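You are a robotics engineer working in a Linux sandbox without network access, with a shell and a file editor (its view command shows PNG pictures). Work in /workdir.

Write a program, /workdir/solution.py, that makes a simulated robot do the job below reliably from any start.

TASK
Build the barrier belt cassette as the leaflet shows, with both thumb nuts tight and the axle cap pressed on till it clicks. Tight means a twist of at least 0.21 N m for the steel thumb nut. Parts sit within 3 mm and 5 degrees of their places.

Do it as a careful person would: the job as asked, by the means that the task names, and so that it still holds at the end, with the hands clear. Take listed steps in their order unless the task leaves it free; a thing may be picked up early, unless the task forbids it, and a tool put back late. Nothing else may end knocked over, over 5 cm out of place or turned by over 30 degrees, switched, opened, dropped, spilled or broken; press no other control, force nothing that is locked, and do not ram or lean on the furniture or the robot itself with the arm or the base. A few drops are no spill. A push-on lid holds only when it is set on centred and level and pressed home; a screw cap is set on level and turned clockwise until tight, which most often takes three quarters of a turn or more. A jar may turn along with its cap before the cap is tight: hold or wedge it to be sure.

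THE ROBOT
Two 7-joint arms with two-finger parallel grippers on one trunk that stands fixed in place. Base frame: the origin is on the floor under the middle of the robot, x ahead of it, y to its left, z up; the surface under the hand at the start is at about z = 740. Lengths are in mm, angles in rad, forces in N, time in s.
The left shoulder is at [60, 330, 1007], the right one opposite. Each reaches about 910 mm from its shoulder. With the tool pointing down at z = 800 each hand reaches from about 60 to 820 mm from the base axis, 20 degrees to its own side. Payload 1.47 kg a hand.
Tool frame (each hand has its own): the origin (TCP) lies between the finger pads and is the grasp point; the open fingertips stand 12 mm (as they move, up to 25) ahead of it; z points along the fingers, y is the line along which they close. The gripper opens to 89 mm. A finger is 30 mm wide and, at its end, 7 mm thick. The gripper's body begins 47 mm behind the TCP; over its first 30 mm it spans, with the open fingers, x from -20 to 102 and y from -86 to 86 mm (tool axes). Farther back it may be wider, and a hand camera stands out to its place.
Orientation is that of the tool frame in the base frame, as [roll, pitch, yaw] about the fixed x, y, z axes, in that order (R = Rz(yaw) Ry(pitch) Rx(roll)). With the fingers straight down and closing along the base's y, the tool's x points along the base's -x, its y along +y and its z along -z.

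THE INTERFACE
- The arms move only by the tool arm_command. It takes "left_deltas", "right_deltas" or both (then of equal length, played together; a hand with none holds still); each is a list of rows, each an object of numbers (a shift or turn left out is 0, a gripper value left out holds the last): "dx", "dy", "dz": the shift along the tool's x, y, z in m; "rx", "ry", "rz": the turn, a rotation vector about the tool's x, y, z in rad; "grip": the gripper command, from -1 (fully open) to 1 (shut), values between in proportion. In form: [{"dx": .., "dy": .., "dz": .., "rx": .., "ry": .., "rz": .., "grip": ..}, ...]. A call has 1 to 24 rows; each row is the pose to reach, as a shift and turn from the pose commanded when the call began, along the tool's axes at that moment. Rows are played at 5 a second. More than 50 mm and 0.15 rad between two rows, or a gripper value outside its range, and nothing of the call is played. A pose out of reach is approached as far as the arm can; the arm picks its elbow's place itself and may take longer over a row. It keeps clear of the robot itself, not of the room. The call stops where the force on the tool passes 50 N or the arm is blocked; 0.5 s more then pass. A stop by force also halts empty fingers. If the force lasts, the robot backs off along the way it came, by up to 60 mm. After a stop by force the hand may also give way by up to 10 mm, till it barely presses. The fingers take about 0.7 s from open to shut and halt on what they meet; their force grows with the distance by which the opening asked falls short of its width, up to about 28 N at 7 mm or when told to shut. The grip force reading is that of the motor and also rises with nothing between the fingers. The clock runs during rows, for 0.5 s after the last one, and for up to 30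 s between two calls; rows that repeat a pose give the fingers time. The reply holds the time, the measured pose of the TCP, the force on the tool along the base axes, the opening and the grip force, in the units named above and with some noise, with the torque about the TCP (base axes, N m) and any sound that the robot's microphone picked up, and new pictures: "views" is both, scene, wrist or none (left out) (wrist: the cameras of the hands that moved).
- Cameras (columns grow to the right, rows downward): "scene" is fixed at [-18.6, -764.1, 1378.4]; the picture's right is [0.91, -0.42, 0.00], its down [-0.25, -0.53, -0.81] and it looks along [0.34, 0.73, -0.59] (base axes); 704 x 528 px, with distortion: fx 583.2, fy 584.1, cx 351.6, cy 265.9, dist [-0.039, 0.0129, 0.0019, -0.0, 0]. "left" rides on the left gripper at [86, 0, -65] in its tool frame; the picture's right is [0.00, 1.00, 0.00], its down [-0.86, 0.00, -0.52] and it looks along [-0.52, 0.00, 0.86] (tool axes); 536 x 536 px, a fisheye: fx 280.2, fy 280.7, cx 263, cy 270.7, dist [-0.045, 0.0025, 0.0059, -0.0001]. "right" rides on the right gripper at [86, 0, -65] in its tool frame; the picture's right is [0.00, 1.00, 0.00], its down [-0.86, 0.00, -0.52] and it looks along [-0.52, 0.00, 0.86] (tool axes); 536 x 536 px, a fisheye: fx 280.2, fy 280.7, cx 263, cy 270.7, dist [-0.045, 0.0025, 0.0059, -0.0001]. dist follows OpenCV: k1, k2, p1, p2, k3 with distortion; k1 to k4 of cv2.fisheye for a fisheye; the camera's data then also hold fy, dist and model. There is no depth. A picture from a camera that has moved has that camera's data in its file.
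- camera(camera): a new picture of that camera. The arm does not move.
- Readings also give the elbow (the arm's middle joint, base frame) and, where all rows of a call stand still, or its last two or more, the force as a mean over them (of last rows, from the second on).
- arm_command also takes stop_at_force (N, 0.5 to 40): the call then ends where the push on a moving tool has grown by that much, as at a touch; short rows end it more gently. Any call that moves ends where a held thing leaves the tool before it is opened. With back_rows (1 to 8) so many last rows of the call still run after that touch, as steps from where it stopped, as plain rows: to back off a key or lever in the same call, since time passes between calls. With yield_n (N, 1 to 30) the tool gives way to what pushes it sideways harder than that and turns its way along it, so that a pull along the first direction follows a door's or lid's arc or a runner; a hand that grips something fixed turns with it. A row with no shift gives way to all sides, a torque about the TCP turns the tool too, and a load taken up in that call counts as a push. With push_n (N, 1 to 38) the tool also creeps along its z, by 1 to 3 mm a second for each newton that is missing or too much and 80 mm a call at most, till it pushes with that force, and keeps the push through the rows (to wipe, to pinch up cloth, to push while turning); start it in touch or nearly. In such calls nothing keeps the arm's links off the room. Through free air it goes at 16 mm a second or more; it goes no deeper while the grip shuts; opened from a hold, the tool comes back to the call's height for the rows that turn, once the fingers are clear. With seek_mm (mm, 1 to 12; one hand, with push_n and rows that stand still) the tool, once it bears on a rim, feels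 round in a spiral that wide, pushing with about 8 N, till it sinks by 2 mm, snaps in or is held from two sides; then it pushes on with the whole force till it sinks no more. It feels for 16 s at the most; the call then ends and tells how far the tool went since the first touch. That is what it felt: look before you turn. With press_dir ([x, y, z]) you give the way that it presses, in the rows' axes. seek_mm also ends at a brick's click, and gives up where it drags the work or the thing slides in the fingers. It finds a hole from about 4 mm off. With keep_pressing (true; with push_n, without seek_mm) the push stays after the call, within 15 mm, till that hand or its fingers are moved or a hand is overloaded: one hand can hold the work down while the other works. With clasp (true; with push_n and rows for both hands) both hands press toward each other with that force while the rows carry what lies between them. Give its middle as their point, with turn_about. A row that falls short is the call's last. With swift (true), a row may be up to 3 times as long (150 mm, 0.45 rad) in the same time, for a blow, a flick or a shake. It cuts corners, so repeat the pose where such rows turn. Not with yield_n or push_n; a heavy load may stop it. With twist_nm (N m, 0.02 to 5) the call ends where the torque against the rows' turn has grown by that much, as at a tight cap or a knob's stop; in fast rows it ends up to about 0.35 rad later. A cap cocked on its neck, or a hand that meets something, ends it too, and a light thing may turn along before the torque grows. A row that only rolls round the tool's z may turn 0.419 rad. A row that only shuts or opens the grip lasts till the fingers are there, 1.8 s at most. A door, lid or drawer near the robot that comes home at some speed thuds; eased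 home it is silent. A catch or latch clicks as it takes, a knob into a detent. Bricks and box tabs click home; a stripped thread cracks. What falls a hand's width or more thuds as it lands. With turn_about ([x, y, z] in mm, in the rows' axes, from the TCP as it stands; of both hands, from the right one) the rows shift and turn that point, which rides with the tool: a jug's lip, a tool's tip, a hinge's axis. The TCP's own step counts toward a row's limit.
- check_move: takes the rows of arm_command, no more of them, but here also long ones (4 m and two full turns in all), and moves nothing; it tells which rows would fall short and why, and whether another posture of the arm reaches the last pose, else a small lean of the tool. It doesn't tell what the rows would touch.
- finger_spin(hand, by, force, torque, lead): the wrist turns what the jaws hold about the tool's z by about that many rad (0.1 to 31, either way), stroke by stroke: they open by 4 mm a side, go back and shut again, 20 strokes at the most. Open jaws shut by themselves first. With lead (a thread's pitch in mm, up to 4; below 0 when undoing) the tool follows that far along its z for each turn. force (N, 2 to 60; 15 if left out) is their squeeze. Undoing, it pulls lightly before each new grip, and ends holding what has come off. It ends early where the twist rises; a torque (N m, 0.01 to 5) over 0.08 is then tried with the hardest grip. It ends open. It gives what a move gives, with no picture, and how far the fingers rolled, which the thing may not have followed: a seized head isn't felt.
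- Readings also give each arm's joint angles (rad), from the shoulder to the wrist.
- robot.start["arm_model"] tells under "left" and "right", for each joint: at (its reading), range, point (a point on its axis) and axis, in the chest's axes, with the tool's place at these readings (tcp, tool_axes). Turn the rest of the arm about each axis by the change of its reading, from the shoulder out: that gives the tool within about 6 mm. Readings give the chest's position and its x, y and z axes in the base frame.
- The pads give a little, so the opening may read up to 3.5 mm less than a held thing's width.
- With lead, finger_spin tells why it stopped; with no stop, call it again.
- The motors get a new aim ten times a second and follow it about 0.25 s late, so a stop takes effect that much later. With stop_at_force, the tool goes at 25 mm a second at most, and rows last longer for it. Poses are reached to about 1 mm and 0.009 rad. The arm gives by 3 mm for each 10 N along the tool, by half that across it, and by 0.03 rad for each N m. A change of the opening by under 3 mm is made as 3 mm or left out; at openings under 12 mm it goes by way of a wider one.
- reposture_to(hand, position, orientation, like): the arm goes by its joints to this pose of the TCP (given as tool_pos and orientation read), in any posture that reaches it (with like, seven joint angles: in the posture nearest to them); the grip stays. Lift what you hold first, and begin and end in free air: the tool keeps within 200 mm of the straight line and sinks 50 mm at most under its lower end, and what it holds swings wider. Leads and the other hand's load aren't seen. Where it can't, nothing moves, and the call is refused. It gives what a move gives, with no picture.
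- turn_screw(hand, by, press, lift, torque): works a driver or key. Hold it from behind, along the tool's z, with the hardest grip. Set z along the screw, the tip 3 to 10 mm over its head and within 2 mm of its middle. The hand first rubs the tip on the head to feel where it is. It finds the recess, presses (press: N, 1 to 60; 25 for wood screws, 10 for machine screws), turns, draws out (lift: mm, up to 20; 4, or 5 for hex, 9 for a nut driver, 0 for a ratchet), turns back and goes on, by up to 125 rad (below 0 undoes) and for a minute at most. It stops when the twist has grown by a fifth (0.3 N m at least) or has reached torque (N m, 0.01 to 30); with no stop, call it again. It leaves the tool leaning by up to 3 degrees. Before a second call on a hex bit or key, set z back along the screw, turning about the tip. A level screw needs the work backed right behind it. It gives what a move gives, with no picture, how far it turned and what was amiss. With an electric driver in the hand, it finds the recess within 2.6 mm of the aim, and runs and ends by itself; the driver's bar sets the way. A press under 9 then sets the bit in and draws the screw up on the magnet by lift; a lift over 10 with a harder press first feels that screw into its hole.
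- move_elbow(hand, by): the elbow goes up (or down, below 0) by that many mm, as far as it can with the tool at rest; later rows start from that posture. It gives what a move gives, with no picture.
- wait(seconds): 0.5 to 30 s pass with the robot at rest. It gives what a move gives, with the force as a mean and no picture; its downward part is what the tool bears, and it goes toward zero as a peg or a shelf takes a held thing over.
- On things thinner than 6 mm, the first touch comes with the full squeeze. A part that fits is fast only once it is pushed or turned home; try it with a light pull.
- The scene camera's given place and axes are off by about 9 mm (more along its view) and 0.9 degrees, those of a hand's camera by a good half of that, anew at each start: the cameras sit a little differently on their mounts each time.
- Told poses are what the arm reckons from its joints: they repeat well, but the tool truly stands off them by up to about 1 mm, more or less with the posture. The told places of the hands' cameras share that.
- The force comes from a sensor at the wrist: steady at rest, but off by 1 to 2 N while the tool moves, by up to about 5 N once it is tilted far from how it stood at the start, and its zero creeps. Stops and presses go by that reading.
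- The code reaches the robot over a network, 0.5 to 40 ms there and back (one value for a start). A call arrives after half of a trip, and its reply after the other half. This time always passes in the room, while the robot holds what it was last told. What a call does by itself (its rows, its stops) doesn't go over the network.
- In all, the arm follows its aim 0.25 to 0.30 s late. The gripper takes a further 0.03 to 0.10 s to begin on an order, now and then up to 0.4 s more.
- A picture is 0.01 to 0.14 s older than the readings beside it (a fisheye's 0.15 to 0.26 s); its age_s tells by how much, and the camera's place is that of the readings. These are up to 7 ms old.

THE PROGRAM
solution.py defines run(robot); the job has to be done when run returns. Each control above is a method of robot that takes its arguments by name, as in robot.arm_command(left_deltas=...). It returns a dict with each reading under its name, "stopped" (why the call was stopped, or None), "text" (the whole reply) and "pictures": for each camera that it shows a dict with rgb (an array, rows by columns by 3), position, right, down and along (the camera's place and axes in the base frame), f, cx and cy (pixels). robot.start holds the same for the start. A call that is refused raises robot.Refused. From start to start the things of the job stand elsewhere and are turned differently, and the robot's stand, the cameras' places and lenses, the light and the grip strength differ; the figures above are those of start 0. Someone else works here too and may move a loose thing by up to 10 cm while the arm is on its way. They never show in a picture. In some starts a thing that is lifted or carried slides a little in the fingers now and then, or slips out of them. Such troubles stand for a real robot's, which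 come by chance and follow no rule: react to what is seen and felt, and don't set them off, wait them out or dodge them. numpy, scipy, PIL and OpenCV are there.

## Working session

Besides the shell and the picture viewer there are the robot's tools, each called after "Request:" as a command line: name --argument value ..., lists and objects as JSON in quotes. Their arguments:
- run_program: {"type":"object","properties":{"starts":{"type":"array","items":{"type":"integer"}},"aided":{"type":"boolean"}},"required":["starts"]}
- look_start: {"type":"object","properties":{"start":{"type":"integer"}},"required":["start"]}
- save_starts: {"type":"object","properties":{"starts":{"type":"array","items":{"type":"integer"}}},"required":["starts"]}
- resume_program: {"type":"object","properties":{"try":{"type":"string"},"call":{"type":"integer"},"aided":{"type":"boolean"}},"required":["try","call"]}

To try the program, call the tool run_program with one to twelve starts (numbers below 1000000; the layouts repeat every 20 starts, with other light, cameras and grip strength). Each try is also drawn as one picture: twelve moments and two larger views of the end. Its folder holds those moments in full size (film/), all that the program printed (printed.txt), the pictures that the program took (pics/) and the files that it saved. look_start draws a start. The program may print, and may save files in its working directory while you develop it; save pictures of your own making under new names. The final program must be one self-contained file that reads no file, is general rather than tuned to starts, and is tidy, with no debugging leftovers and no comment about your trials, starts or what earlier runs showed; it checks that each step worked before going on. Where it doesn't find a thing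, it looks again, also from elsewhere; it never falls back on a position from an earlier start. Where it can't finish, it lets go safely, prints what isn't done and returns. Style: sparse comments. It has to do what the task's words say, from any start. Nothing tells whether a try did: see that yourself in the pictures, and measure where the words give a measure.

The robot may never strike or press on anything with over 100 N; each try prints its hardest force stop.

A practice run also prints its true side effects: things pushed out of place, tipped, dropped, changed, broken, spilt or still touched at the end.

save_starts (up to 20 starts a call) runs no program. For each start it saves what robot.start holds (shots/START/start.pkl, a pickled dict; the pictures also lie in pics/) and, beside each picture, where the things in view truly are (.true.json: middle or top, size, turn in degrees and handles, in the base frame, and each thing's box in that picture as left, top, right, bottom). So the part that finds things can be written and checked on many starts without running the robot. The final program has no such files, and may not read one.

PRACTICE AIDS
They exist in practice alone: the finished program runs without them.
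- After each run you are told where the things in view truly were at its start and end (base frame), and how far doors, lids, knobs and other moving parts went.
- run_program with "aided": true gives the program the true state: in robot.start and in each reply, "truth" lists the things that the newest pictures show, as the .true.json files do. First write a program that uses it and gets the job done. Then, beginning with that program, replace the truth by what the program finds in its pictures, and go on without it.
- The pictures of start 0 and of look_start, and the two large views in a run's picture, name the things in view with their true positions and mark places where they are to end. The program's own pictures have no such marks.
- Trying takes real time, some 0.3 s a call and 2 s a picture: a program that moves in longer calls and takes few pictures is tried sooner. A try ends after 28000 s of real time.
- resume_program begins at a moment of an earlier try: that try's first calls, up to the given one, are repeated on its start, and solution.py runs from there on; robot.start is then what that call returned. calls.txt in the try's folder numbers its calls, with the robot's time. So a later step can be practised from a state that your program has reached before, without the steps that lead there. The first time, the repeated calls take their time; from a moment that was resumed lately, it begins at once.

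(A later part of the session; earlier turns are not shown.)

```bash
cd /workdir && sed -n 1130,1540p solution.py
```

```text
    views = [view for view in views if view.shows(carry(pose, core), hiding).mean() > 0.5]
    if len(views) < 2:
        return Thing(kind, pose)
    if square:
        pose = levelled(shape, pose)
        axis = np.abs(pose[2, :3]).argmax()
        pose = middle @ righting(pose[:3, axis] * np.sign(pose[2, axis])) @ inverse(middle) @ pose

    def place(values):
        return middle @ nudge(values) @ inverse(middle) @ pose

    lean = 1e-4 if square else 0.15
    values, support = fit([Sighting(view, shape, place, hiding) for view in views], (4, 4, 4, lean, lean, 0.15), widths)
    pose, low = place(values), lowest(shape, place(values))
    match = np.mean([sample(view.colours[colour], view.project(carry(pose, core))).mean() for view in views])
    pose = raised(pose, (0 if low < 6 else PLATE if low < 16 else low) - low)
    skin = carry(pose, shape.cloud)
    touches = any(depth_in(other.solids, carry(inverse(at), skin)).max() > -4 for other, at in others)
    rests = -8 < low and (low < 6 or touches)
    free = np.all([depth_in(other.solids, carry(inverse(at) @ pose, core)) < 1.5 for other, at in hiding], 0).mean()
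    alone = np.mean([stands_out(view, shape, pose, colour) for view in views])
    merit = support.sum() / (len(views) + 0.5) * min(1, 0.3 + match) * free ** 2 * (0.65 + 0.5 * alone)
    thing = Thing(kind, pose, merit * (1 if rests else 0.5) + 0.05 * square)
    return thing


def standing(views, kind, centre, reach, others, levels):
    """Poses in which views show a part upright, each with the number of views that agree."""
    seen = [thing for view, level in product(views, levels)
            for thing in sight(view, kind, at_height(centre, level), reach, others, 3) if thing.merit > 0.5
            and all(apart(thing.pose, pose) > 12 for shape, pose in others if shape is thing.shape)]
    sure = [thing.pose for thing in seen if thing.merit > 0.8]
    return [(sum(np.linalg.norm((pose - thing.pose)[:3, 3]) < 3.5 for pose in sure), thing.pose)
            for thing in sorted(seen, key=lambda thing: -thing.merit)]


def look_alikes(shape, pose):
    """Poses that could be mistaken for one."""
    middle, turns = shift(*middle_of(shape)), [np.eye(4), DOWN, spin(y=np.pi / 2), spin(x=np.pi / 2)]
    pose = levelled(shape, pose) @ middle
    pivot = shift(*pose[:3, 3])
    return [pivot @ spin(z=yaw) @ inverse(pivot) @ pose @ turn @ inverse(middle)
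            for yaw, turn in product((0, np.pi / 4), turns)]


def wedged(views, pose, others):
    """A panel that seems upright at a pose, if it is in truth jammed in its slot with one corner up."""
    shape = WHOLE_SHAPES['panel']
    top = shift(z=shape.height)
    starts = [pose @ top @ spin(y=lean) @ inverse(top) for lean in (-0.2, 0, 0.2)]
    finds = [settle(views, 'panel', raised(start, PLATE - lowest(shape, start)), others) for start in starts]
    best = max(finds, key=lambda thing: thing.merit)
    return best if best.merit > 0.61 and abs(best.pose[2, 0]) > np.sin(deg(4)) else None


def search(views, kind, centre, reach, others, table, hints=()):
    """The likeliest place of a part that is none of the other things."""
    shape = WHOLE_SHAPES[kind]
    upright = standing(views, kind, centre, reach, others, (0, PLATE, STUD_TOP)[:2 + (kind == 'lid')])
    agreed = [pose for count, pose in upright if count > 1][:1]
    if agreed and shape.height > 40:
        return kind == 'panel' and wedged(views, agreed[0], others) or Thing(kind, agreed[0], 1)
    starts = agreed or [*hints, *(pose for _, pose in upright[:8]), *guesses(views, kind, centre, reach, others, table)]
    finds = sorted((settle(views, kind, pose, others) for pose in starts), key=lambda thing: -thing.merit)[:3]
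    for _ in range(2):
        finds += [settle(views, kind, pose, others, (3, 2, 1.5, 1.5), square)
                  for thing in finds for pose in look_alikes(shape, thing.pose) for square in (False, True)]
        finds = [max(finds, key=lambda thing: thing.merit)]
    best = finds[0]
    if best.pose[2, 2] < 0 and kind not in ONE_WAY_UP:
        best.pose = flipped(shape, best.pose)
    return best


# Taking a stray part up and standing it right

Regrip = namedtuple('Regrip', 'rating tool width rest')
PLAY = 8.0


def contacts(points, tips):
    """For each place of the fingertip: the length, share and middle of the patch of points that its pad covers."""
    points = points[::len(points) // 120 + 1]
    offsets = points[None] - tips[:, None]
    covered = (np.abs(offsets[..., 0]) < 13.5) & (np.abs(offsets[..., 2] + 13) < 12.8)
    weight = covered / np.maximum(covered.sum(1, keepdims=True), 1)
    middle = weight @ points
    return np.sqrt(12 * (weight @ points ** 2 - middle ** 2).sum(1).clip(0)), covered.mean(1), middle[:, ::2]


def headings(pose):
    """Level directions all round, starting from the most level axis of a pose."""
    x, y, _ = pose[:3, np.abs(pose[2, :3]).argmin()]
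    return np.arctan2(y, x) + np.arange(24) * TURN / 24


def pinches(thing):
    """Tool poses with level fingers that grip a part, as (rating, tools, width) for each way of turning the hand."""
    shape = WHOLE_SHAPES[thing.kind]
    pose = levelled(shape, thing.pose)
    skin = carry(pose, Shape(shape.solids[:1], []).skin(1.5))
    for yaw, tilt in product(headings(pose), deg(np.arange(-45, 61, 15))):
        axes = flat(0, 0, yaw) @ DOWN @ spin(y=tilt)
        points = skin @ axes[:3, :3]
        low, high = points.min(0), points.max(0)
        width = high[1] - low[1]
        if width > FULL_GAP - PLAY:
            continue
        tips = np.array(list(product(np.linspace(low[0] - 12, high[0] + 12, 21), [(low[1] + high[1]) / 2],
                                     np.linspace(low[2] + 2, high[2] + 10, 25))))
        (left, share, here), (right, _, there) = (contacts(points[np.abs(points[:, 1] - side[1]) < 0.8], tips)
                                                  for side in (low, high))
        patch, skew = np.minimum(left, right), np.linalg.norm(here - there, axis=1) / width
        tools = np.tile(axes, (len(tips), 1, 1))
        tools[:, :3, 3] = (tips - (0, 0, tip_reach(width))) @ axes[:3, :3].T
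        over_table = tools[:, 2, 3] + min((hand_corners(gap) @ axes[2, :3]).min() for gap in (width, width + PLAY))
        good = (patch > 4) & (skew < 0.33) & (over_table > 0.2)
        rating = 2 * np.minimum(patch, 14) + 12 * share + 2 * np.minimum(over_table, 2) - 30 * skew - 9 * abs(tilt)
        if good.any():
            yield rating[good], tools[good], width


def choice(ratings):
    """The places of the best rating and of a few lesser ones."""
    ranks = np.argsort(-ratings)[:np.sum(ratings > -500)]
    return ranks[np.unique(np.geomspace(1, len(ranks), 10).astype(int)) - 1] if len(ranks) else []


def regrips(thing):
    """Ways to take a part, the best first: to hand it over, to set it upright, or to get a step nearer to that."""
    shape, found = WHOLE_SHAPES[thing.kind], []
    points, axis = thing.cloud, thing.pose[:3, 2]
    for rating, tools, width in pinches(thing):
        axes = tools[0, :3, :3]
        if thing.kind == 'panel' and width > 50 and abs(axis @ axes[:, 2]) < 0.3:
            off = np.abs((tools[:, :3, 3] + tip_reach(width) * axes[:, 2] - points.mean(0)) @ axis)
            total = rating + 80 - off / 2
            found += [Regrip(total[index], tools[index], width, None) for index in choice(total)]
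        ups = [(axis, 60, shape.height < 20), (np.array([0, 0, 1.0]), 0, True)]
        if thing.kind not in ONE_WAY_UP:
            ups.append((-axis, 60, shape.height < 20))
        elif axis[2] < -0.5:
            ups += [(side * np.cross(axis, axes[:, 1]), 40, True) for side in (-1, 1)]
        for up, gain, may_fall in ups:
            up = up / np.linalg.norm(up)
            x, y, z = up @ axes
            tilt = np.arctan2(x, -z)
            if abs(y) > 0.35 or not deg(-48) < tilt < deg(77):
                continue
            spare = tools[:, :3, 3] @ up + (hand_corners(width) @ (x, y, z)).min() - (points @ up).min() - 1
            total = rating + gain - 7 * tilt ** 2 - 30 * abs(y) + np.interp(spare, (-8, 0, 60), (-16, 0, 6))
            total[spare < -8 * may_fall] = -1000
            rest = righting(up) @ shift(*-carry(thing.pose, middle_of(shape))) @ thing.pose
            rest = raised(rest, -lowest(shape, rest))
            found += [Regrip(total[index], tools[index], width, rest) for index in choice(total)]
    return sorted(found, key=lambda regrip: -regrip.rating)


def shoves(thing, bench):
    """Ways to push a part into the open with shut fingers, as (rating, the tool's first pose, its shift)."""
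    shape = WHOLE_SHAPES[thing.kind]
    points = carry(thing.pose, shape.skin(5))
    middle, foot = carry(thing.pose, middle_of(shape)), points[:, 2].min()
    near = [(other.solids, inverse(pose)) for other, pose in bench.known(thing) if apart(pose, thing.pose) < 280]
    beyond = cKDTree(np.vstack([bench.clutter[:, :2], CELLS[~bench.table]]))

    def room(moved):
        to_things = [-depth_in(solids, carry(into, moved)) for solids, into in near]
        return np.min([beyond.query(moved[:, :2])[0], *to_things], 0)

    for yaw in headings(levelled(shape, thing.pose)):
        lane = flat(*middle[:2], yaw, foot + 1.5)
        rooms = np.array([room(points + length * lane[:3, 0]) for length in range(0, 101, 10)])
        free = np.cumsum(rooms.min(1) < min(rooms[0].min(), 0) - 2) == 0
        gains = np.where(free, np.minimum(np.median(rooms, 1), 40) - np.arange(11) / 4, -100)
        if gains.argmax() < 2:
            continue
        local = carry(inverse(lane), points)
        behind = local[np.abs(local[:, 1]) < 16, 0].min() - 4
        for quarter, tilt, aside in product(range(4), (0, -20, 20, -35, 35), (0, -6, 6, -12, 12)):
            tool = spin(z=quarter * TURN / 4) @ DOWN @ spin(y=deg(tilt)) @ shift(z=-tip_reach(0))
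            tips = carry(tool, list(product((-15, 15), (-7, 7), [tip_reach(0)])))
            tool = lane @ shift(behind - tips[:, 0].max(), aside, -tips[:, 2].min()) @ tool
            if clearance(tool, 0, points) > 1 and clearance(shift(*9 * lane[:3, 0]) @ tool, 0, points) < -2:
                rating = gains.max() / 2 - abs(aside) / 2 - abs(tilt) / 10 - 5 * (quarter % 2 == 0)
                yield rating, tool, (10 * gains.argmax() + 4) * lane[:3, 0]


# The job

TRAVEL, HIGH = 165.0, 260.0
OPEN, LET_GO = 10.0, 6.0
PATIENCE = 1800
SURVEY = {'right': [(380, -470), (560, -400), (560, -150), (380, -150)], 'left': [(380, 300), (560, 300), (470, 100)]}
FEEL = [(0, 0)] + [tuple(point[:2]) for radius in (0.9, 1.8) for point in ring(radius, 0, 4)]
TAPS = [[(0, 0), (0, 0), (0.6, 0), (-0.6, 0)], [(0, 0), (0, 0.6), (0, -0.6), (1.2, 0), (-1.2, 0)], FEEL[:5]]
MEETING = shift(420, 0, HIGH - 40)


class Stuck(Exception):
    """The job can't go on."""


def turns_of(pose, kind):
    count = KINDS[kind].turns
    return [pose @ spin(z=turn * TURN / count) for turn in range(count)]


def leeway(room):
    """A rating of the hand's room."""
    return np.interp(room, (-5, -3, 0, 1, 5), (-1000, -200, -60, -20, 0))


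@dataclass
class Move:
    """One part on its way. Seat is in the base's frame, held is the part's pose in the tool's,
    rest is how it is to be set down (None to hand it over), and push is its shift if it is only pushed."""
    arm: Arm
    thing: Thing
    hold: Hold
    step: Step = None
    seat: np.ndarray = None
    rest: np.ndarray = field(default_factory=shift)
    held: np.ndarray = None
    push: np.ndarray = None

    @property
    def tool(self):
        return self.thing.pose @ self.hold.tool

    @property
    def holding(self):
        return self.held is not None and abs(self.arm.gap - self.hold.width) < 2.5


class Job:
    def __init__(self, robot):
        readings = dict(robot.start)
        self.arms = [Arm(robot, side, readings) for side in ('right', 'left')]
        self.bench, self.busy, self.misses = Bench(), None, []

    def use(self, arm):
        if self.busy not in (None, arm):
            self.busy.rise(HIGH)
            self.busy.park()
        self.busy = arm

    # Looking round

    def scan(self, arm, inward):
        self.use(arm)
        views = []
        for x, y in SURVEY[arm.side]:
            arm.swing(camera_over(x, y - arm.sign * inward, -arm.sign * TURN / 4, 375))
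            views.append(arm.look())
        return views

    def orbit(self, arm, centre, radius, height):
        """Views of a place from all round."""
        poses = [camera_over(*centre[:2, 3], arm.bearing(centre) + deg(roll), height - lower) @ shift(x=radius)
                 for roll, lower in ((60, 0), (140, 35), (220, 0), (300, 35))[::arm.sign]]
        arm.swing(poses[0])
        views = []
        for pose in poses:
            if arm.go(pose) or not views:
                views.append(arm.look())
        return views

    def vantage(self, arm, pose):
        """The place nearest to a pose over which an arm can turn its hand freely."""
        tall = self.bench.clutter[self.bench.clutter[:, 2] > 170, :2]
        for share in np.linspace(0, 1, 16):
            spot = shift(*pose[:2, 3] * (1 - share) + share * np.array([420, 150 * arm.sign]))
            easy = not arm.strain(spot @ DOWN) and 270 < arm.reach(spot @ DOWN) < 590
            if easy and ranges(tall, spot[:2, 3]).min(initial=np.inf) > 145:
                break
        return spot

    def find_base(self, arm):
        """Finds the base, and from it how an arm's camera sits. Returns the wide views and the close ones."""
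        bench, yaws = self.bench, np.arange(72) * TURN / 72
        for inward in (0, 80):
            arm.mount = np.eye(4)
            wide = self.scan(arm, inward)
            if bench.base is None or inward:
                finds = [candidates(view, bench.built, shift(440, -50), 250, yaws, 3, 1)[0] for view in wide]
                bench.base = max(finds, key=lambda find: find[1])[0]
            close = self.orbit(arm, bench.base, 20, 300)
            bench.base, support = calibrate(close, wide, bench.built, bench.base)
            if support > 0.5:
                return wide, close
        raise Stuck('the base was not found')

    def survey(self):
        bench, views, close = self.bench, [], []
        for arm in self.arms:
            arm.park()
        for arm in self.arms:
            wide, around = self.find_base(arm)
            views, close = views + wide, close + around
        bench.register(views)
        bench.map_clutter(views + close)
        for arm in self.arms:
            arm.wall = np.percentile(arm.sign * CELLS[bench.table & (CELLS[..., 0] < 400), 1], 99)
            while arm.aside < 530 and ranges(bench.clutter, (400, (arm.aside + 25) * arm.sign)).min() > 90:
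                arm.aside += 25

    def look_round(self, place):
        """Views of a place from all round, by the arm that gets nearest."""
        arm = min(self.arms, key=lambda arm: apart(self.vantage(arm, place), place) - 30 * (arm is self.busy))
        self.use(arm)
        arm.rise(HIGH)
        arm.set_gap(FULL_GAP)
        centre = self.vantage(arm, place)
        views = self.orbit(arm, centre, 115, 325)
        nearest = min(views, key=lambda view: apart(view.eye, self.bench.base))
        if apart(nearest.eye, self.bench.base) < 130:
            self.bench.follow_base(nearest)
        return views, centre

    def find(self, kind, place, views, centre):
        """Searches for a missing part from where it was last, and on over the whole table."""
        bench, best = self.bench, Thing(kind, place)
        spots = CELLS[bench.table & (CELLS[..., 0] < 700)]
        while True:
            thing = search(views, kind, centre, 230, bench.known(), bench.table, [place])
            if thing.merit > 0.38 and apart(thing.pose, centre) > 70:
                closer = self.look_round(thing.pose)[0]
                thing = search(closer, kind, thing.pose, 80, bench.known(), bench.table, [thing.pose])
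            best = max(best, thing, key=lambda thing: thing.merit)
            spots = spots[np.minimum(ranges(spots, centre[:2, 3]), ranges(spots, place[:2, 3]) + 50) > 190]
            if best.merit > (0.53 if kind in ('roller', 'pillar', 'nut') else 0.61) or not len(spots):
                break
            nearest = spots[ranges(spots, best.pose[:2, 3]).argmin()]
            place = shift(*spots[ranges(spots, nearest) < 200].mean(0))
            views, centre = self.look_round(place)
        if best.merit < 0.48:
            raise Stuck(f'the {kind} is nowhere on the table')
        bench.things.append(best)
        return best

    # Planning

    def drawback(self, arm, tool):
        """What speaks against a tool pose, grips that have missed there included."""
        return arm.awkwardness(tool) + sum(10 + 60 * (other is arm and np.abs(tool - miss)[:3, :3].max() < 0.4)
                                           for other, miss in self.misses if apart(tool, miss) < 25)

    def best_turn(self, arm, poses, hold, play, others):
        """Of poses in which a part looks the same, the one that suits the hand best, and its rating."""
        def rating(pose):
            tool = pose @ hold.tool
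            return self.bench.room(tool, (hold.width, hold.width + play), others) - self.drawback(arm, tool)
        return max(((rating(pose), pose) for pose in poses), key=lambda pair: pair[0])

    def next_steps(self):
        """The two pads go in either order."""
        return [step for step in self.bench.todo if step.hold] or self.bench.todo[:1]

    def plan(self):
        """The best choice of arm, part and hold for the next step."""
        bench, plans = self.bench, []
        for arm, step in product(self.arms, self.next_steps()):
            seats = turns_of(bench.base @ step.seat, step.kind)[:1 if step.hold else None]
            cassette = [] if step.hold else [(bench.built, bench.base)]
            for hold in [step.hold] if step.hold else KINDS[step.kind].holds:
                at_seat, seat = self.best_turn(arm, seats, hold, LET_GO, cassette)
                for thing in bench.at_hand(step.kind):
                    near = [(shape, pose) for shape, pose in bench.known(thing) if apart(pose, thing.pose) < 220]
                    at_part, pose = self.best_turn(arm, turns_of(thing.pose, step.kind), hold, OPEN, near)
                    rating = 2 * at_seat + at_part + 5 * (arm is self.busy) - 0.3 * max(0, -arm.sign * pose[1, 3] - 20)
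                    plans.append((rating, pose, Move(arm, thing, hold, step, inverse(bench.base) @ seat)))
        rating, pose, move = max(plans, key=lambda plan: plan[0])
        move.thing.pose = pose
        return move

    def cramped(self, move):
        """Whether the usual hold has no room, is out of reach, or has missed twice."""
        room = clearance(move.tool, move.hold.width + OPEN, self.bench.obstacles(move.thing))
        missed = sum(apart(move.tool, miss) < 25 for _, miss in self.misses)
        return room < 1 or not move.arm.can_reach(move.tool) or missed > 1

    def handiest(self, tool):
        return min(self.arms, key=lambda arm: self.drawback(arm, tool) - 3 * (arm is self.busy))

    def plan_rescue(self, thing):
        """The best way, if any, to take or push a part that lies wrong or has no room."""
        others, own = self.bench.obstacles(thing), carry(thing.pose, WHOLE_SHAPES[thing.kind].skin(4))
        others = others[ranges(others, thing.pose[:2, 3]) < 350]
        best, bar = None, -300
        for rating, tool, width, rest in regrips(thing):
            arm = self.handiest(tool)
            rating -= self.drawback(arm, tool)
            if rating <= bar or clearance(tool, width + PLAY, own) < 0.5:
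                continue
            rating += leeway(min(clearance(tool, gap, others) for gap in (width, width + PLAY)))
            move = Move(arm, thing, Hold(inverse(thing.pose) @ tool, width), rest=rest)
            if rating > bar and thing.kind == 'panel' and rest is not None:
                rating += min(0, self.plan_set_down(move, inverse(move.hold.tool))[0])
            if rating > bar:
                best, bar = move, rating
        for rating, tool, push in sorted(shoves(thing, self.bench), key=lambda shove: -shove[0]) if bar < 20 else []:
            arm = self.handiest(tool)
            rating -= self.drawback(arm, tool)
            if rating > bar and rating + leeway(clearance(tool, 0, others)) > bar:
                rating += leeway(min(clearance(shift(*way) @ tool, 0, others) for way in np.linspace(0, push, 8)))
                if rating > bar:
                    best, bar = Move(arm, thing, Hold(inverse(thing.pose) @ tool, 0), push=push), rating
        return best

    def plan_set_down(self, move, held):
```

```bash
cd /workdir && sed -n 1540,1940p solution.py
```

```text
    def plan_set_down(self, move, held):
        """The rating and pose of the best place for a part: a free spot, or a slot for an upright panel."""
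        bench, arm, thing = self.bench, move.arm, move.thing
        stands = move.rest[2, 2] > 0.99 or move.rest[2, 2] < -0.99 and thing.kind not in ONE_WAY_UP
        rest = move.rest
        places = [(0, slot) for slot in bench.free_slots(thing) if thing.kind == 'panel' and stands]
        if places:
            rest = np.eye(4) if rest[2, 2] > 0 else flipped(thing.shape, np.eye(4))
        else:
            spots, room = bench.free_spots(thing)
            ratings = np.minimum(room, 80) / 2 - 40 - np.abs(ranges(spots, arm.shoulder) - 430) / 10
            ratings -= ranges(spots, arm.pose[:2, 3]) / 30 + np.maximum(0, -arm.sign * spots[:, 1]) / 10
            for _ in range(14):
                spot = spots[ratings.argmax()]
                places += [(ratings.max(), flat(*spot, yaw)) for yaw in np.arange(12) * TURN / 12]
                ratings[ranges(spots, spot) < 50] -= 100
        others, later = bench.obstacles(thing), [] if stands else regrips(Thing(thing.kind, rest))[:48:8]

        def ease(tool, width, arms):
            return leeway(clearance(tool, width + PLAY, others) / 3) - min(arm.awkwardness(tool) for arm in arms)

        best = -np.inf, None
        for rating, place in places:
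            tool = place @ rest @ inverse(held)
            if rating - arm.awkwardness(tool) <= best[0]:
                continue
            rating += ease(tool, move.hold.width, [arm])
            if rating > best[0] and later:
                rating += max(regrip.rating - later[0].rating + ease(place @ regrip.tool, regrip.width, self.arms)
                              for regrip in later)
            best = max(best, (rating, place @ rest), key=lambda pair: pair[0])
        return best

    # Picking up and setting down

    def close_on(self, move, tool):
        """Shuts the fingers on a part and lifts it."""
        arm = move.arm
        arm.set_gap(0)
        move.held = nudge(six_of(inverse(arm.pose) @ tool) * (1, 0, 1, 0, 1, 0)) @ inverse(move.hold.tool)
        if not move.step and arm.gap > 0.6 * move.hold.width:
            move.hold = move.hold._replace(width=arm.gap)
        if not move.holding:
            raise Failed('the grip missed')
        foot = lowest(move.thing.shape, move.thing.pose)
        if move.step:
            lifted = arm.go(raised(arm.aim, 30), step=10) and arm.go(raised(tool, TRAVEL - foot))
        else:
            lifted = arm.go(raised(arm.aim, TRAVEL - foot), step=5, stop_at_force=15)
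        if not (lifted and move.holding):
            raise Failed('it did not come up')

    def pick(self, move):
        arm, hold, thing = move.arm, move.hold, move.thing
        self.use(arm)
        arm.rise(TRAVEL + 45)
        arm.swing(at_height(move.tool, TRAVEL + 45))
        arm.set_gap(hold.width + OPEN)
        reach_in = thing.shape.height - hold.tool[2, 3] + tip_reach(hold.width)
        if not self.bench.follow(thing, arm.look()):
            raise Failed('it is no longer there')
        if not arm.go(raised(move.tool, reach_in + 14), step=10, stop_at_force=6):
            raise Failed('the way to it is blocked')
        if not self.bench.follow(thing, arm.look()):
            raise Failed('it is no longer there')
        if not arm.go(raised(move.tool, reach_in + 5), move.tool, step=4, stop_at_force=5):
            raise Failed('the fingers met something')
        self.close_on(move, move.tool)

    def come_over(self, arm, tool, height=HIGH):
        """Goes above a tool pose, turning the hand while it is upright."""
        return arm.go(upright(arm.aim, height), upright(tool, height), at_height(tool, height))

    def reach_for(self, move, gap):
        """Brings the fingers down to a part that lies anyhow."""
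        arm, tool = move.arm, move.tool
        self.use(arm)
        arm.rise(HIGH)
        arm.swing(upright(tool, HIGH))
        arm.set_gap(gap)
        if not (self.come_over(arm, tool) and arm.go(raised(tool, 12), step=10, stop_at_force=6)):
            raise Failed('the way to it is blocked')
        if not arm.go(tool, step=2, stop_at_force=5):
            if arm.pose[2, 3] > tool[2, 3] + 3:
                raise Failed('the fingers met something')
            arm.go(raised(arm.aim, 1.2))

    def shove(self, move):
        """Pushes a part along with shut fingers, and returns where it should be."""
        arm = move.arm
        self.reach_for(move, 0)
        start = arm.aim
        arm.go(shift(*move.push) @ start, step=4, stop_at_force=4)
        way = arm.pose[:3, 3] - start[:3, 3]
        arm.go(shift(*-4 * move.push / np.linalg.norm(move.push)) @ arm.aim)
        arm.go(at_height(arm.aim, TRAVEL), step=5, stop_at_force=8)
        self.misses.append((arm, move.tool))
        return shift(*way) @ move.thing.pose

    def hand_over(self, move):
        """Turns a panel that is held by its edges upright, and passes it to the other hand for the usual hold."""
        giver, taker = sorted(self.arms, key=lambda arm: arm is not move.arm)
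        hold, edge = KINDS['panel'].holds[0], move.held
        if edge[0, 2] > 0:
            edge = flipped(move.thing.shape, edge)
        poses = turns_of(MEETING, 'panel')
        pose = min(poses, key=lambda pose: giver.sign * (pose @ inverse(edge))[1, 2])
        if not (self.come_over(giver, pose @ inverse(edge)) and giver.go(pose @ inverse(edge)) and move.holding):
            raise Failed('it did not get to the other hand')
        pose = min(turns_of(giver.pose @ edge, 'panel'), key=lambda pose: taker.awkwardness(pose @ hold.tool))
        above = raised(pose @ hold.tool, 60)
        taken = taker.swing(shift(y=100 * taker.sign) @ above) and taker.go(above, gap=24)
        if taken and taker.go(pose @ hold.tool, step=5, stop_at_force=5):
            taker.set_gap(0)
        if abs(taker.gap - hold.width) > 2.5:
            taker.set_gap(24)
            taker.go(above, shift(y=100 * taker.sign) @ above)
            taker.park()
            raise Failed('the other hand did not take it')
        giver.set_gap(FULL_GAP)
        away = shift(y=70 * giver.sign) @ giver.aim
        giver.go(away, shift(y=120 * giver.sign) @ upright(away, HIGH))
        giver.park()
        move.arm, move.hold, move.held, move.step = taker, hold, inverse(hold.tool), self.bench.todo[0]
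        seat = self.best_turn(taker, turns_of(self.bench.base @ move.step.seat, 'panel'), hold, LET_GO, [])[1]
        self.busy, move.seat = taker, inverse(self.bench.base) @ seat
        if not taker.go(at_height(taker.aim, TRAVEL + hold.tool[2, 3])):
            raise Failed('it did not come down')

    def take_up(self, move):
        self.reach_for(move, move.hold.width + PLAY)
        if np.ptp(move.thing.cloud[:, 2]) < 6 and not move.arm.go(raised(move.tool, -5), step=1.2, stop_at_force=3):
            # The fingertips move ahead as they shut, and are to end just on the table.
            move.arm.go(raised(move.arm.aim, 2))
        self.close_on(move, move.tool)
        if move.rest is None:
            self.hand_over(move)

    def set_down(self, move):
        """Stands a held part on the table or in the stand, and returns where."""
        arm, bench = move.arm, self.bench
        pose = self.plan_set_down(move, move.held)[1]
        height = TRAVEL + move.hold.tool[2, 3] if move.step and move.thing.kind == 'pad' else HIGH
        if not (self.come_over(arm, pose @ inverse(move.held), height) and move.holding):
            raise Failed('it did not get to a free place')
        if lowest(move.thing.shape, pose) > 1:
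            if pose[2, 2] < 0:
                pose, move.held = flipped(move.thing.shape, pose), flipped(move.thing.shape, move.held)
            move.held = bench.follow_held(arm.look(), 'panel', move.held)
            move.seat = inverse(bench.base) @ pose
            self.feed_on(move, STAND_TOP)
        else:
            tool = pose @ inverse(move.held)
            tool = raised(tool, max(0, -carry(tool, hand_corners(move.hold.width))[:, 2].min()))
            if arm.go(raised(tool, 14), step=10, stop_at_force=5):
                arm.go(raised(tool, -3), step=1.5, stop_at_force=3)
        if not move.holding:
            raise Failed('it slipped')
        self.let_go(move, PLAY)
        return pose

    def let_go(self, move, play=LET_GO):
        arm = move.arm
        if move.held is not None:
            move.thing.pose, move.held = arm.pose @ move.held, None
        arm.set_gap(min(FULL_GAP, max(arm.gap, move.hold.width + play)))
        if not arm.go(at_height(arm.aim, max(AXLE_TOP + 45, arm.aim[2, 3] + 40)), step=5, stop_at_force=8):
            raise Failed('the hand caught on something')

    # Fitting

    def over_seat(self, move, height, x=0.0, y=0.0):
        """The tool's pose with the part's foot at a height over its seat, and off it along the tool's x and y."""
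        tool = self.bench.base @ at_height(move.seat, height) @ inverse(move.held)
        return shift(*upright(tool, 0)[:3, :2] @ (x, y)) @ tool

    def level(self, move):
        """The height of the held part's foot."""
        return (inverse(self.bench.base) @ move.arm.pose @ move.held)[2, 3]

    def take_aim(self, move):
        """Looks straight down on the cassette, with the part held beside it."""
        arm, bench, kind = move.arm, self.bench, move.step.kind
        goal = self.over_seat(move, TRAVEL)
        spot = goal.copy()
        spot[:2, 3] = (flat(*bench.base[:2, 3], yaw_of(goal)) @ shift(x=95 if kind == 'lid' else 80))[:2, 3]
        if not arm.go(arm.rolled(spot, arm.roll(goal))) or not move.holding:
            raise Failed('it did not get to the cassette')
        view = arm.look()
        move.held = bench.follow_held(view, kind, move.held)
        if not bench.follow_base(view, [(SHAPES[kind], view.hand @ move.held)]):
            raise Failed('the base is out of sight')

    def descend(self, move, height, aside=0.0):
        arm = move.arm
        if not (arm.go(self.over_seat(move, TRAVEL, aside), self.over_seat(move, AXLE_TOP + 12, aside))
                and arm.go(self.over_seat(move, height, aside), step=5, stop_at_force=5)):
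            raise Failed('the way down is blocked')

    def tap_in(self, move, taps):
        """Taps a pad down till it finds its pocket, lightly so that it doesn't turn in the fingers."""
        arm, rim, gap = move.arm, move.step.entry, move.arm.gap
        self.descend(move, rim + 15, aside=-3)
        free = arm.torque
        if not arm.go(self.over_seat(move, rim + 9, -1.5), self.over_seat(move, rim + 4), step=3, stop_at_force=6):
            raise Failed('the way down is blocked')
        for x, y in taps:
            arm.go(self.over_seat(move, rim + 8, x, y), self.over_seat(move, rim + 4, x, y))
            if arm.gap < gap - 0.15:
                raise Failed('it has moved in the fingers')
            arm.resync()
            view = arm.look()
            self.bench.follow_seat(view, move.seat, [(SHAPES['pad'], view.hand @ move.held)])
            hover, rubbing = arm.force, (arm.torque - free)[1]
            if abs(rubbing) > 0.12:
                # Lean the palm away from the rod that it rubs on.
                move.held = move.held @ spin(*move.hold.tool[:3, 1] * deg(-0.4) * np.sign(rubbing))
            rows = [self.over_seat(move, rim + 1.2, x, y)]
            for depth in (1.2, 2.4, 3.6):
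                arm.play(rows + [self.over_seat(move, rim - depth, x, y)] * 2)
                rows = []
                if not move.holding:
                    raise Failed('it slipped')
                if hover[2] - arm.force[2] > 2:
                    break
            if self.level(move) < rim - 1.3:
                return
        raise Failed('it does not go in')

    def feed_on(self, move, entry):
        """Sets a part on its rod or into its slot, feeling round if it sticks, and lets it down."""
        arm, kind = move.arm, move.thing.kind
        shallow = kind in ('nut', 'cap')
        self.descend(move, entry + 10)
        for x, y in FEEL:
            arm.go(self.over_seat(move, max(entry, min(self.level(move), entry + 7)) + 3, x, y))
            free = arm.go(self.over_seat(move, entry - (4 if shallow else 7), x, y), step=1.5, stop_at_force=7)
            if not move.holding:
                raise Failed('it slipped')
            if self.level(move) < entry - (2 if shallow else 3.5):
                break
        else:
            raise Failed('it does not go in')
        # The palm must stay above the axle, so the lowest rings slide the rest of the way, as does a part that binds.
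        bottom = max(move.seat[2, 3] - 2, AXLE_TOP + 5 - 47 - move.hold.tool[2, 3] if kind in ('bush', 'drum') else 0)
        nearly = self.over_seat(move, min(bottom + 8, entry - 7), x, y)
        if free and not shallow and arm.go(nearly, step=5, stop_at_force=8):
            arm.go(self.over_seat(move, bottom, x, y), step=1.5, stop_at_force=6)
        if kind == 'lid' and self.level(move) > STUD_TOP - 3:
            raise Failed('it rests on the studs')

    def lift_out(self, move):
        if move.holding and lowest(move.thing.shape, move.arm.pose @ move.held) < TRAVEL - 5:
            move.arm.go(raised(move.arm.aim, TRAVEL - self.level(move)), step=5, stop_at_force=15)

    def insert(self, move):
        for taps in TAPS:
            self.take_aim(move)
            try:
                return self.tap_in(move, taps) if move.step.kind == 'pad' else self.feed_on(move, move.step.entry)
            except Failed:
                if taps is TAPS[-1] or not move.holding:
                    raise
                self.lift_out(move)

    def tighten(self, move):
        arm = move.arm
        for _ in range(6):
            reply = arm.call('finger_spin', hand=arm.side, by=31, force=15, torque=0.27, lead=1.25)
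            arm.resync()
            if 'torque asked' in reply['text']:
                return
            if arm.gap < move.hold.width / 2:
                raise Failed('it has fallen off the stud')
        raise Failed('it does not get tight')

    def press(self, move):
        """Presses the cap with shut fingers till it clicks."""
        arm, top = move.arm, self.bench.base @ move.seat
        move.held = None
        arm.set_gap(move.hold.width + LET_GO)
        hover = upright(top @ move.hold.tool, top[2, 3] + move.thing.shape.height + tip_reach(0) + 14)
        for _ in range(3):
            arm.go(hover)
            arm.set_gap(0)
            arm.go(raised(hover, -16), step=2, stop_at_force=4)
            arm.play([arm.aim] * 14, push_n=38)
            heard = arm.readings['text']
            arm.go(raised(arm.aim, 50))
            arm.resync()
            if 'snap' in heard or 'click' in heard:
                return
        raise Failed('it does not click')

    def fit_part(self, move):
        self.insert(move)
        if move.step.kind == 'nut':
            self.tighten(move)
        if move.step.kind == 'cap':
            self.press(move)
        self.let_go(move)
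        view = move.arm.look()
        self.bench.follow_base(view, [(move.thing.shape, self.bench.base @ move.step.seat)])
        if not self.bench.seated(move.step, view):
            raise Failed('it is not in its place')

    # Putting things right

    def back_off(self, move):
        """Frees the hand after a failure. Returns about where the part is now."""
        arm, place = move.arm, move.thing.pose if move.held is None else move.arm.pose
        if move.held is None:
            self.misses.append((arm, move.tool))
        elif move.thing.kind == 'pad' and arm.gap > 10:
            move.hold = move.hold._replace(width=arm.gap)
        try:
            if move.holding and move.step:
                self.lift_out(move)
                move.rest = shift()
                return self.set_down(move)
            if move.holding and move.rest is None and arm.pose[2, 3] > TRAVEL:
                move.rest = shift(*-move.thing.pose[:2, 3]) @ move.thing.pose
                return self.set_down(move)
            if move.holding:
                arm.go(at_height(arm.aim, 10), step=5, stop_at_force=4)
            self.let_go(move, PLAY)
        except Failed:
            move.held, place = None, arm.pose
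            arm.set_gap(min(FULL_GAP, move.hold.width + PLAY))
            arm.go(at_height(arm.aim, HIGH), step=5, stop_at_force=20)
        return place

    def fell_into_place(self, kind, views):
        """Ticks off a step whose missing part is seen in its seat."""
        bench = self.bench
        for step in self.next_steps() if kind not in ('nut', 'cap') else []:
            if sum(apart(view.eye, bench.base) < 200 and bench.seated(step, view) for view in views) > 1:
                bench.tick_off(step)
                return True
        return False

    def next_move(self, kind, stray):
        """What to do next for a kind of part. A stray one that can't be gripped waits till its fellows are fitted."""
        move = self.plan_rescue(stray) if stray and not stray.ready else None
        if (not move or move.push is not None) and self.bench.at_hand(kind):
            move = self.plan()
            if self.cramped(move):
                move = self.plan_rescue(move.thing)
        if not move:
            raise Stuck(f'the {kind} lies where the hand cannot get at it')
        return move

    def do_next(self):
        bench, self.misses = self.bench, []
        kind, give_up = bench.todo[0].kind, self.busy.time + PATIENCE
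        strays = [thing for thing in bench.stock(kind) if not thing.ready]
        place = next((thing.pose for thing in strays + bench.stock(kind)), bench.base)
        bench.forget(*strays)
        for _ in range(12):
            if self.busy.time > give_up:
                break
            stray = None
            if bench.lacks(kind):
                views, centre = self.look_round(place)
                if self.fell_into_place(kind, views):
                    return
                stray = self.find(kind, place, views, centre)
            move = self.next_move(kind, stray)
            try:
                if move.push is not None:
                    place = self.shove(move)
                    continue
                (self.pick if move.step else self.take_up)(move)
                if move.step:
                    self.fit_part(move)
                    return bench.tick_off(move.step)
                place = self.set_down(move)
            except Failed:
                place = self.back_off(move)
            finally:
                bench.forget(move.thing)
        raise Stuck(f'the {kind} does not go into its place')

    def clear_away(self):
        for arm in sorted(self.arms, key=lambda arm: arm is not self.busy):
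            arm.rise(HIGH)
            arm.park()


def run(robot):
    job = Job(robot)
    try:
        job.survey()
        while job.bench.todo:
            job.do_next()
    except (Failed, Stuck) as trouble:
        print(f'Stopped: {trouble}. Not fitted: {", ".join(step.kind for step in job.bench.todo)}.')
    job.clear_away()
```

```bash
cd /workdir && cat t56.py t70.py t68.py; ls runs/048_start313 | head -20; head -c 1500 runs/048_start313/calls.txt; echo; awk '{print}' runs/048_start313/calls.txt | sed -n 640,740p | cut -c1-200
```

```text
import sys,json,glob,os,numpy as np
d=sys.argv[1];calls=[l.split() for l in open(d+'/calls.txt')];cam=[c for c in calls if c[3]=='camera']
fs=[f for f in sorted(glob.glob(d+'/pics/*.json'),key=lambda f:int(os.path.basename(f).split('_')[0])) if not os.path.basename(f).startswith('000')]
out=[]
for c,f in zip(cam,fs):
    p=json.load(open(f))
    if float(sys.argv[2])<=float(c[1])<=float(sys.argv[3]): out.append('%s/%ss %s%s(%.0f %.0f %.0f)'%(c[0],c[1].split('.')[0],os.path.basename(f).split('_')[0],os.path.basename(f).split('_')[1][0],*np.subtract(p['position'],(0,0,740))))
print('  '.join(out))
# t70.py run:pic,pic ... : whole pictures in a sheet
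import sys,glob,cv2,numpy as np
ims=[]
for a in sys.argv[2:]:
    r,ns=a.split(':')
    for n in ns.split(','):
        f=glob.glob(f'runs/*_start{r}/pics/{int(n):03d}_*.png')[-1];c=cv2.resize(cv2.imread(f)[40:480,48:488],(380,380),interpolation=cv2.INTER_AREA);cv2.putText(c,f'{r}:{n}',(5,20),0,.6,(0,0,255),2);ims.append(c)
while len(ims)%4: ims.append(ims[0]*0)
cv2.imwrite(f'v/{sys.argv[1]}.png',np.vstack([np.hstack(ims[i:i+4]) for i in range(0,len(ims),4)]))
# look-rounds in final-build runs
import sys,json,glob,os,numpy as np
for d in sorted(glob.glob('runs/'+sys.argv[1])):
    calls=[l.split() for l in open(d+'/calls.txt')];cam=[c for c in calls if c[3]=='camera']
    fs=[f for f in sorted(glob.glob(d+'/pics/*.json'),key=lambda f:int(os.path.basename(f).split('_')[0])) if not os.path.basename(f).startswith('000')]
    P=np.array([np.subtract(json.load(open(f))['position'],(0,0,740)) for f in fs]);N=[os.path.basename(f).split('_')[0] for f in fs]
    out=[];i=15
    while i<len(P)-3:
        if np.abs(P[i:i+4,2]-(325,290,325,290)).max()<8:
            out.append('%ss pic%s prev%s(%.0f,%.0f)'%(cam[i][1].split('.')[0],N[i],N[i-1],*P[i:i+4,:2].mean(0)));i+=4
        else: i+=1
    print(d[5:],len(fs),'; '.join(out))
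calls.txt
film
film.png
pics
printed.txt
solution.py
1 3.3 s reposture_to
2 6.9 s reposture_to
3 9.3 s reposture_to
4 10.1 s arm_command
5 10.1 s camera
6 12.3 s reposture_to
7 13.8 s arm_command
8 13.8 s camera
9 15.2 s reposture_to
10 15.9 s arm_command
11 15.9 s camera
12 17.5 s reposture_to
13 18.3 s arm_command
14 18.3 s camera
15 25.1 s reposture_to
16 26.1 s arm_command
17 26.8 s arm_command
18 26.8 s camera
19 29.7 s arm_command
20 30.4 s arm_command
21 30.5 s camera
22 33.4 s arm_command
23 34.1 s arm_command
24 34.1 s camera
25 37.1 s arm_command
26 37.8 s arm_command
27 37.8 s camera
28 39.9 s arm_command
29 43.2 s reposture_to
30 46.1 s reposture_to
31 46.9 s arm_command
32 46.9 s camera
33 48.3 s reposture_to
34 49.0 s arm_command
35 49.0 s camera
36 51.0 s reposture_to
37 52.5 s arm_command
38 52.5 s camera
39 58.2 s reposture_to
40 59.1 s arm_command
41 59.9 s arm_command
42 59.9 s camera
43 62.8 s arm_command
44 63.5 s arm_command
45 63.5 s camera
46 66.5 s arm_command
47 67.2 s arm_command
48 67.2 s camera
49 70.1 s arm_command
50 70.9 s arm_command
51 70.9 s camera
52 78.8 s arm_command
53 82.3 s reposture_to
54 85.2 s reposture_to
55 86.5 s arm_command
56 87.2 s arm_command
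57 87.2 s camera
58 94.2 s arm_command
59 95.0 s arm_command
60 95.0 s camera
61 97.0 s arm_command
62 98.1 s arm_command
63 99.6 s arm_command
64 101.1 s arm_command
65 103.5 s arm_command
66 104.2 s arm_command
67 104.2 s camera
68 105.6 s arm_command
69 110.9 s arm_command
70 111.8 s arm_command
71 113.5 s arm_command
72 114.7 s arm_com
640 1209.2 s arm_command
641 1210.5 s arm_command
642 1211.4 s arm_command
643 1214.2 s arm_command
644 1276.7 s finger_spin
645 1336.4 s finger_spin
646 1379.4 s finger_spin
647 1380.3 s arm_command
648 1382.9 s arm_command
649 1383.6 s arm_command
650 1383.6 s camera
651 1385.6 s arm_command
652 1387.4 s reposture_to
653 1391.7 s reposture_to
654 1392.8 s arm_command
655 1393.6 s arm_command
656 1393.6 s camera
657 1400.4 s arm_command
658 1401.2 s arm_command
659 1401.2 s camera
660 1403.5 s arm_command
661 1404.8 s arm_command
662 1406.2 s arm_command
663 1407.7 s arm_command
664 1409.5 s arm_command
665 1410.8 s arm_command
666 1413.1 s arm_command
667 1414.0 s arm_command
668 1415.5 s arm_command
669 1420.4 s reposture_to
670 1421.3 s arm_command
671 1422.1 s arm_command
672 1422.1 s camera
673 1425.0 s arm_command
674 1425.7 s arm_command
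675 1425.7 s camera
676 1428.7 s arm_command
677 1429.4 s arm_command
678 1429.4 s camera
679 1432.3 s arm_command
680 1433.1 s arm_command
681 1433.1 s camera
682 1438.5 s arm_command
683 1443.7 s reposture_to
684 1444.6 s arm_command
685 1445.3 s arm_command
686 1445.3 s camera
687 1448.3 s arm_command
688 1449.0 s arm_command
689 1449.0 s camera
690 1451.9 s arm_command
691 1452.7 s arm_command
692 1452.7 s camera
693 1455.6 s arm_command
694 1456.3 s arm_command
695 1456.3 s camera
696 1462.7 s arm_command
697 1467.9 s reposture_to
698 1468.8 s arm_command
699 1469.5 s arm_command
700 1469.5 s camera
701 1472.5 s arm_command
702 1473.2 s arm_command
703 1473.2 s camera
704 1476.1 s arm_command
705 1476.8 s arm_command
706 1476.8 s camera
707 1479.8 s arm_command
708 1480.5 s arm_command
709 1480.5 s camera
710 1487.1 s arm_command
711 1492.0 s reposture_to
712 1492.9 s arm_command
713 1493.6 s arm_command
714 1493.6 s camera
715 1496.5 s arm_command
716 1497.3 s arm_command
717 1497.3 s camera
718 1500.2 s arm_command
719 1500.9 s arm_command
720 1500.9 s camera
721 1503.9 s arm_command
722 1504.6 s arm_command
723 1504.6 s camera
724 1510.3 s arm_command
725 1515.6 s reposture_to
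726 1516.5 s arm_command
727 1517.2 s arm_command
728 1517.2 s camera
729 1520.1 s arm_command
730 1520.9 s arm_command
731 1520.9 s camera
732 1523.8 s arm_command
733 1524.5 s arm_command
734 1524.5 s camera
735 1527.5 s arm_command
736 1528.2 s arm_command
737 1528.2 s camera
738 1533.8 s arm_command
739 1539.1 s reposture_to
740 1540.0 s arm_command
```

View /workdir/runs/048_start313/film.png

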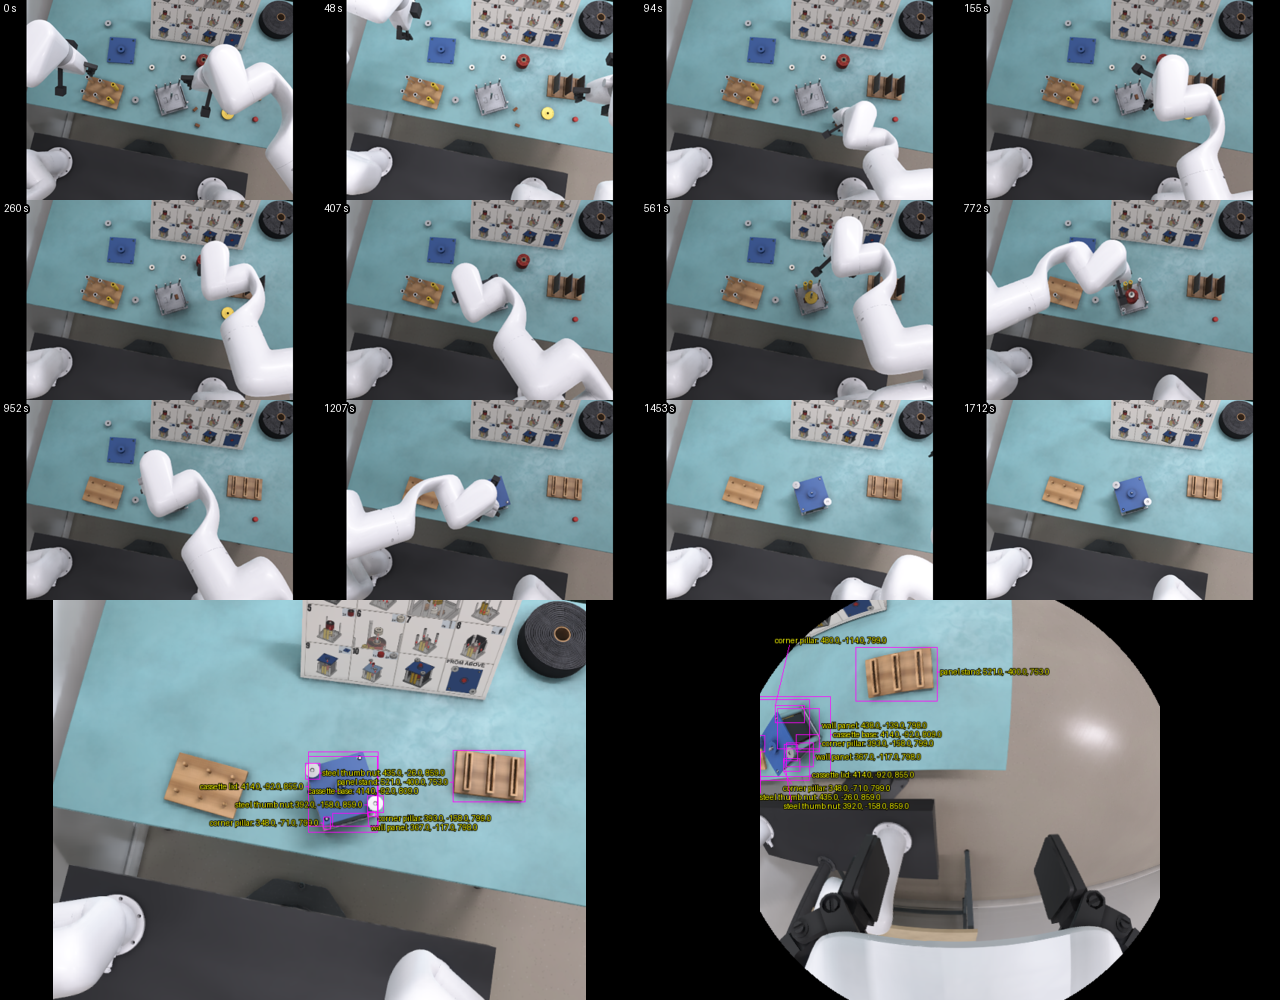

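```bash
cd /workdir && python3 t56.py runs/048_start313 1380 1460; python3 t56.py runs/048_start313 80 330; python3 t70.py sheet 313:726,729,732,735,738,741,744,746 2>&1 | tail -1; ls runs/048_start313/pics | sed -n '/^72/p;/^73/p;/^74/p' | grep png
```

```text
650/1383s 710l(411 -244 246)  656/1393s 716r(332 -524 275)  659/1401s 719r(330 -524 121)  672/1422s 732r(362 -164 290)  675/1425s 735r(510 -159 325)  678/1429s 738r(541 -304 289)  681/1433s 741r(403 -359 324)  686/1445s 746r(536 -386 290)  689/1449s 749r(666 -458 324)  692/1452s 753r(618 -598 290)  695/1456s 756r(472 -576 324)
57/87s 070r(270 -174 288)  60/95s 074r(270 -175 131)  67/104s 082r(417 -99 278)  74/115s 091r(428 -44 131)  82/127s 101r(428 -46 261)  87/131s 106r(403 -136 290)  90/138s 110r(400 -136 132)  99/152s 120r(298 -130 290)  102/156s 124r(444 -103 325)  105/159s 127r(497 -240 289)  108/163s 130r(369 -317 325)  128/223s 155r(404 -154 290)  131/226s 158r(550 -149 325)  134/230s 162r(581 -294 289)  137/234s 165r(445 -349 325)  141/239s 169r(467 -307 290)  144/247s 173r(467 -308 133)  151/256s 180r(410 -86 280)  161/285s 192r(400 -151 290)  164/288s 195r(549 -145 325)  167/292s 199r(581 -290 290)  170/296s 202r(444 -347 325)  174/301s 206r(558 -265 290)  177/309s 210r(558 -264 133)  184/318s 217r(409 -84 278)  191/329s 225r(458 -109 133)
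IndexError: list index out of range
732_right.png
735_right.png
738_right.png
741_right.png
746_right.png
749_right.png
```

```bash
cd /workdir && python3 t70.py sheet 313:716,719,732,735,738,741,753,756
```

```text
(no output)
```

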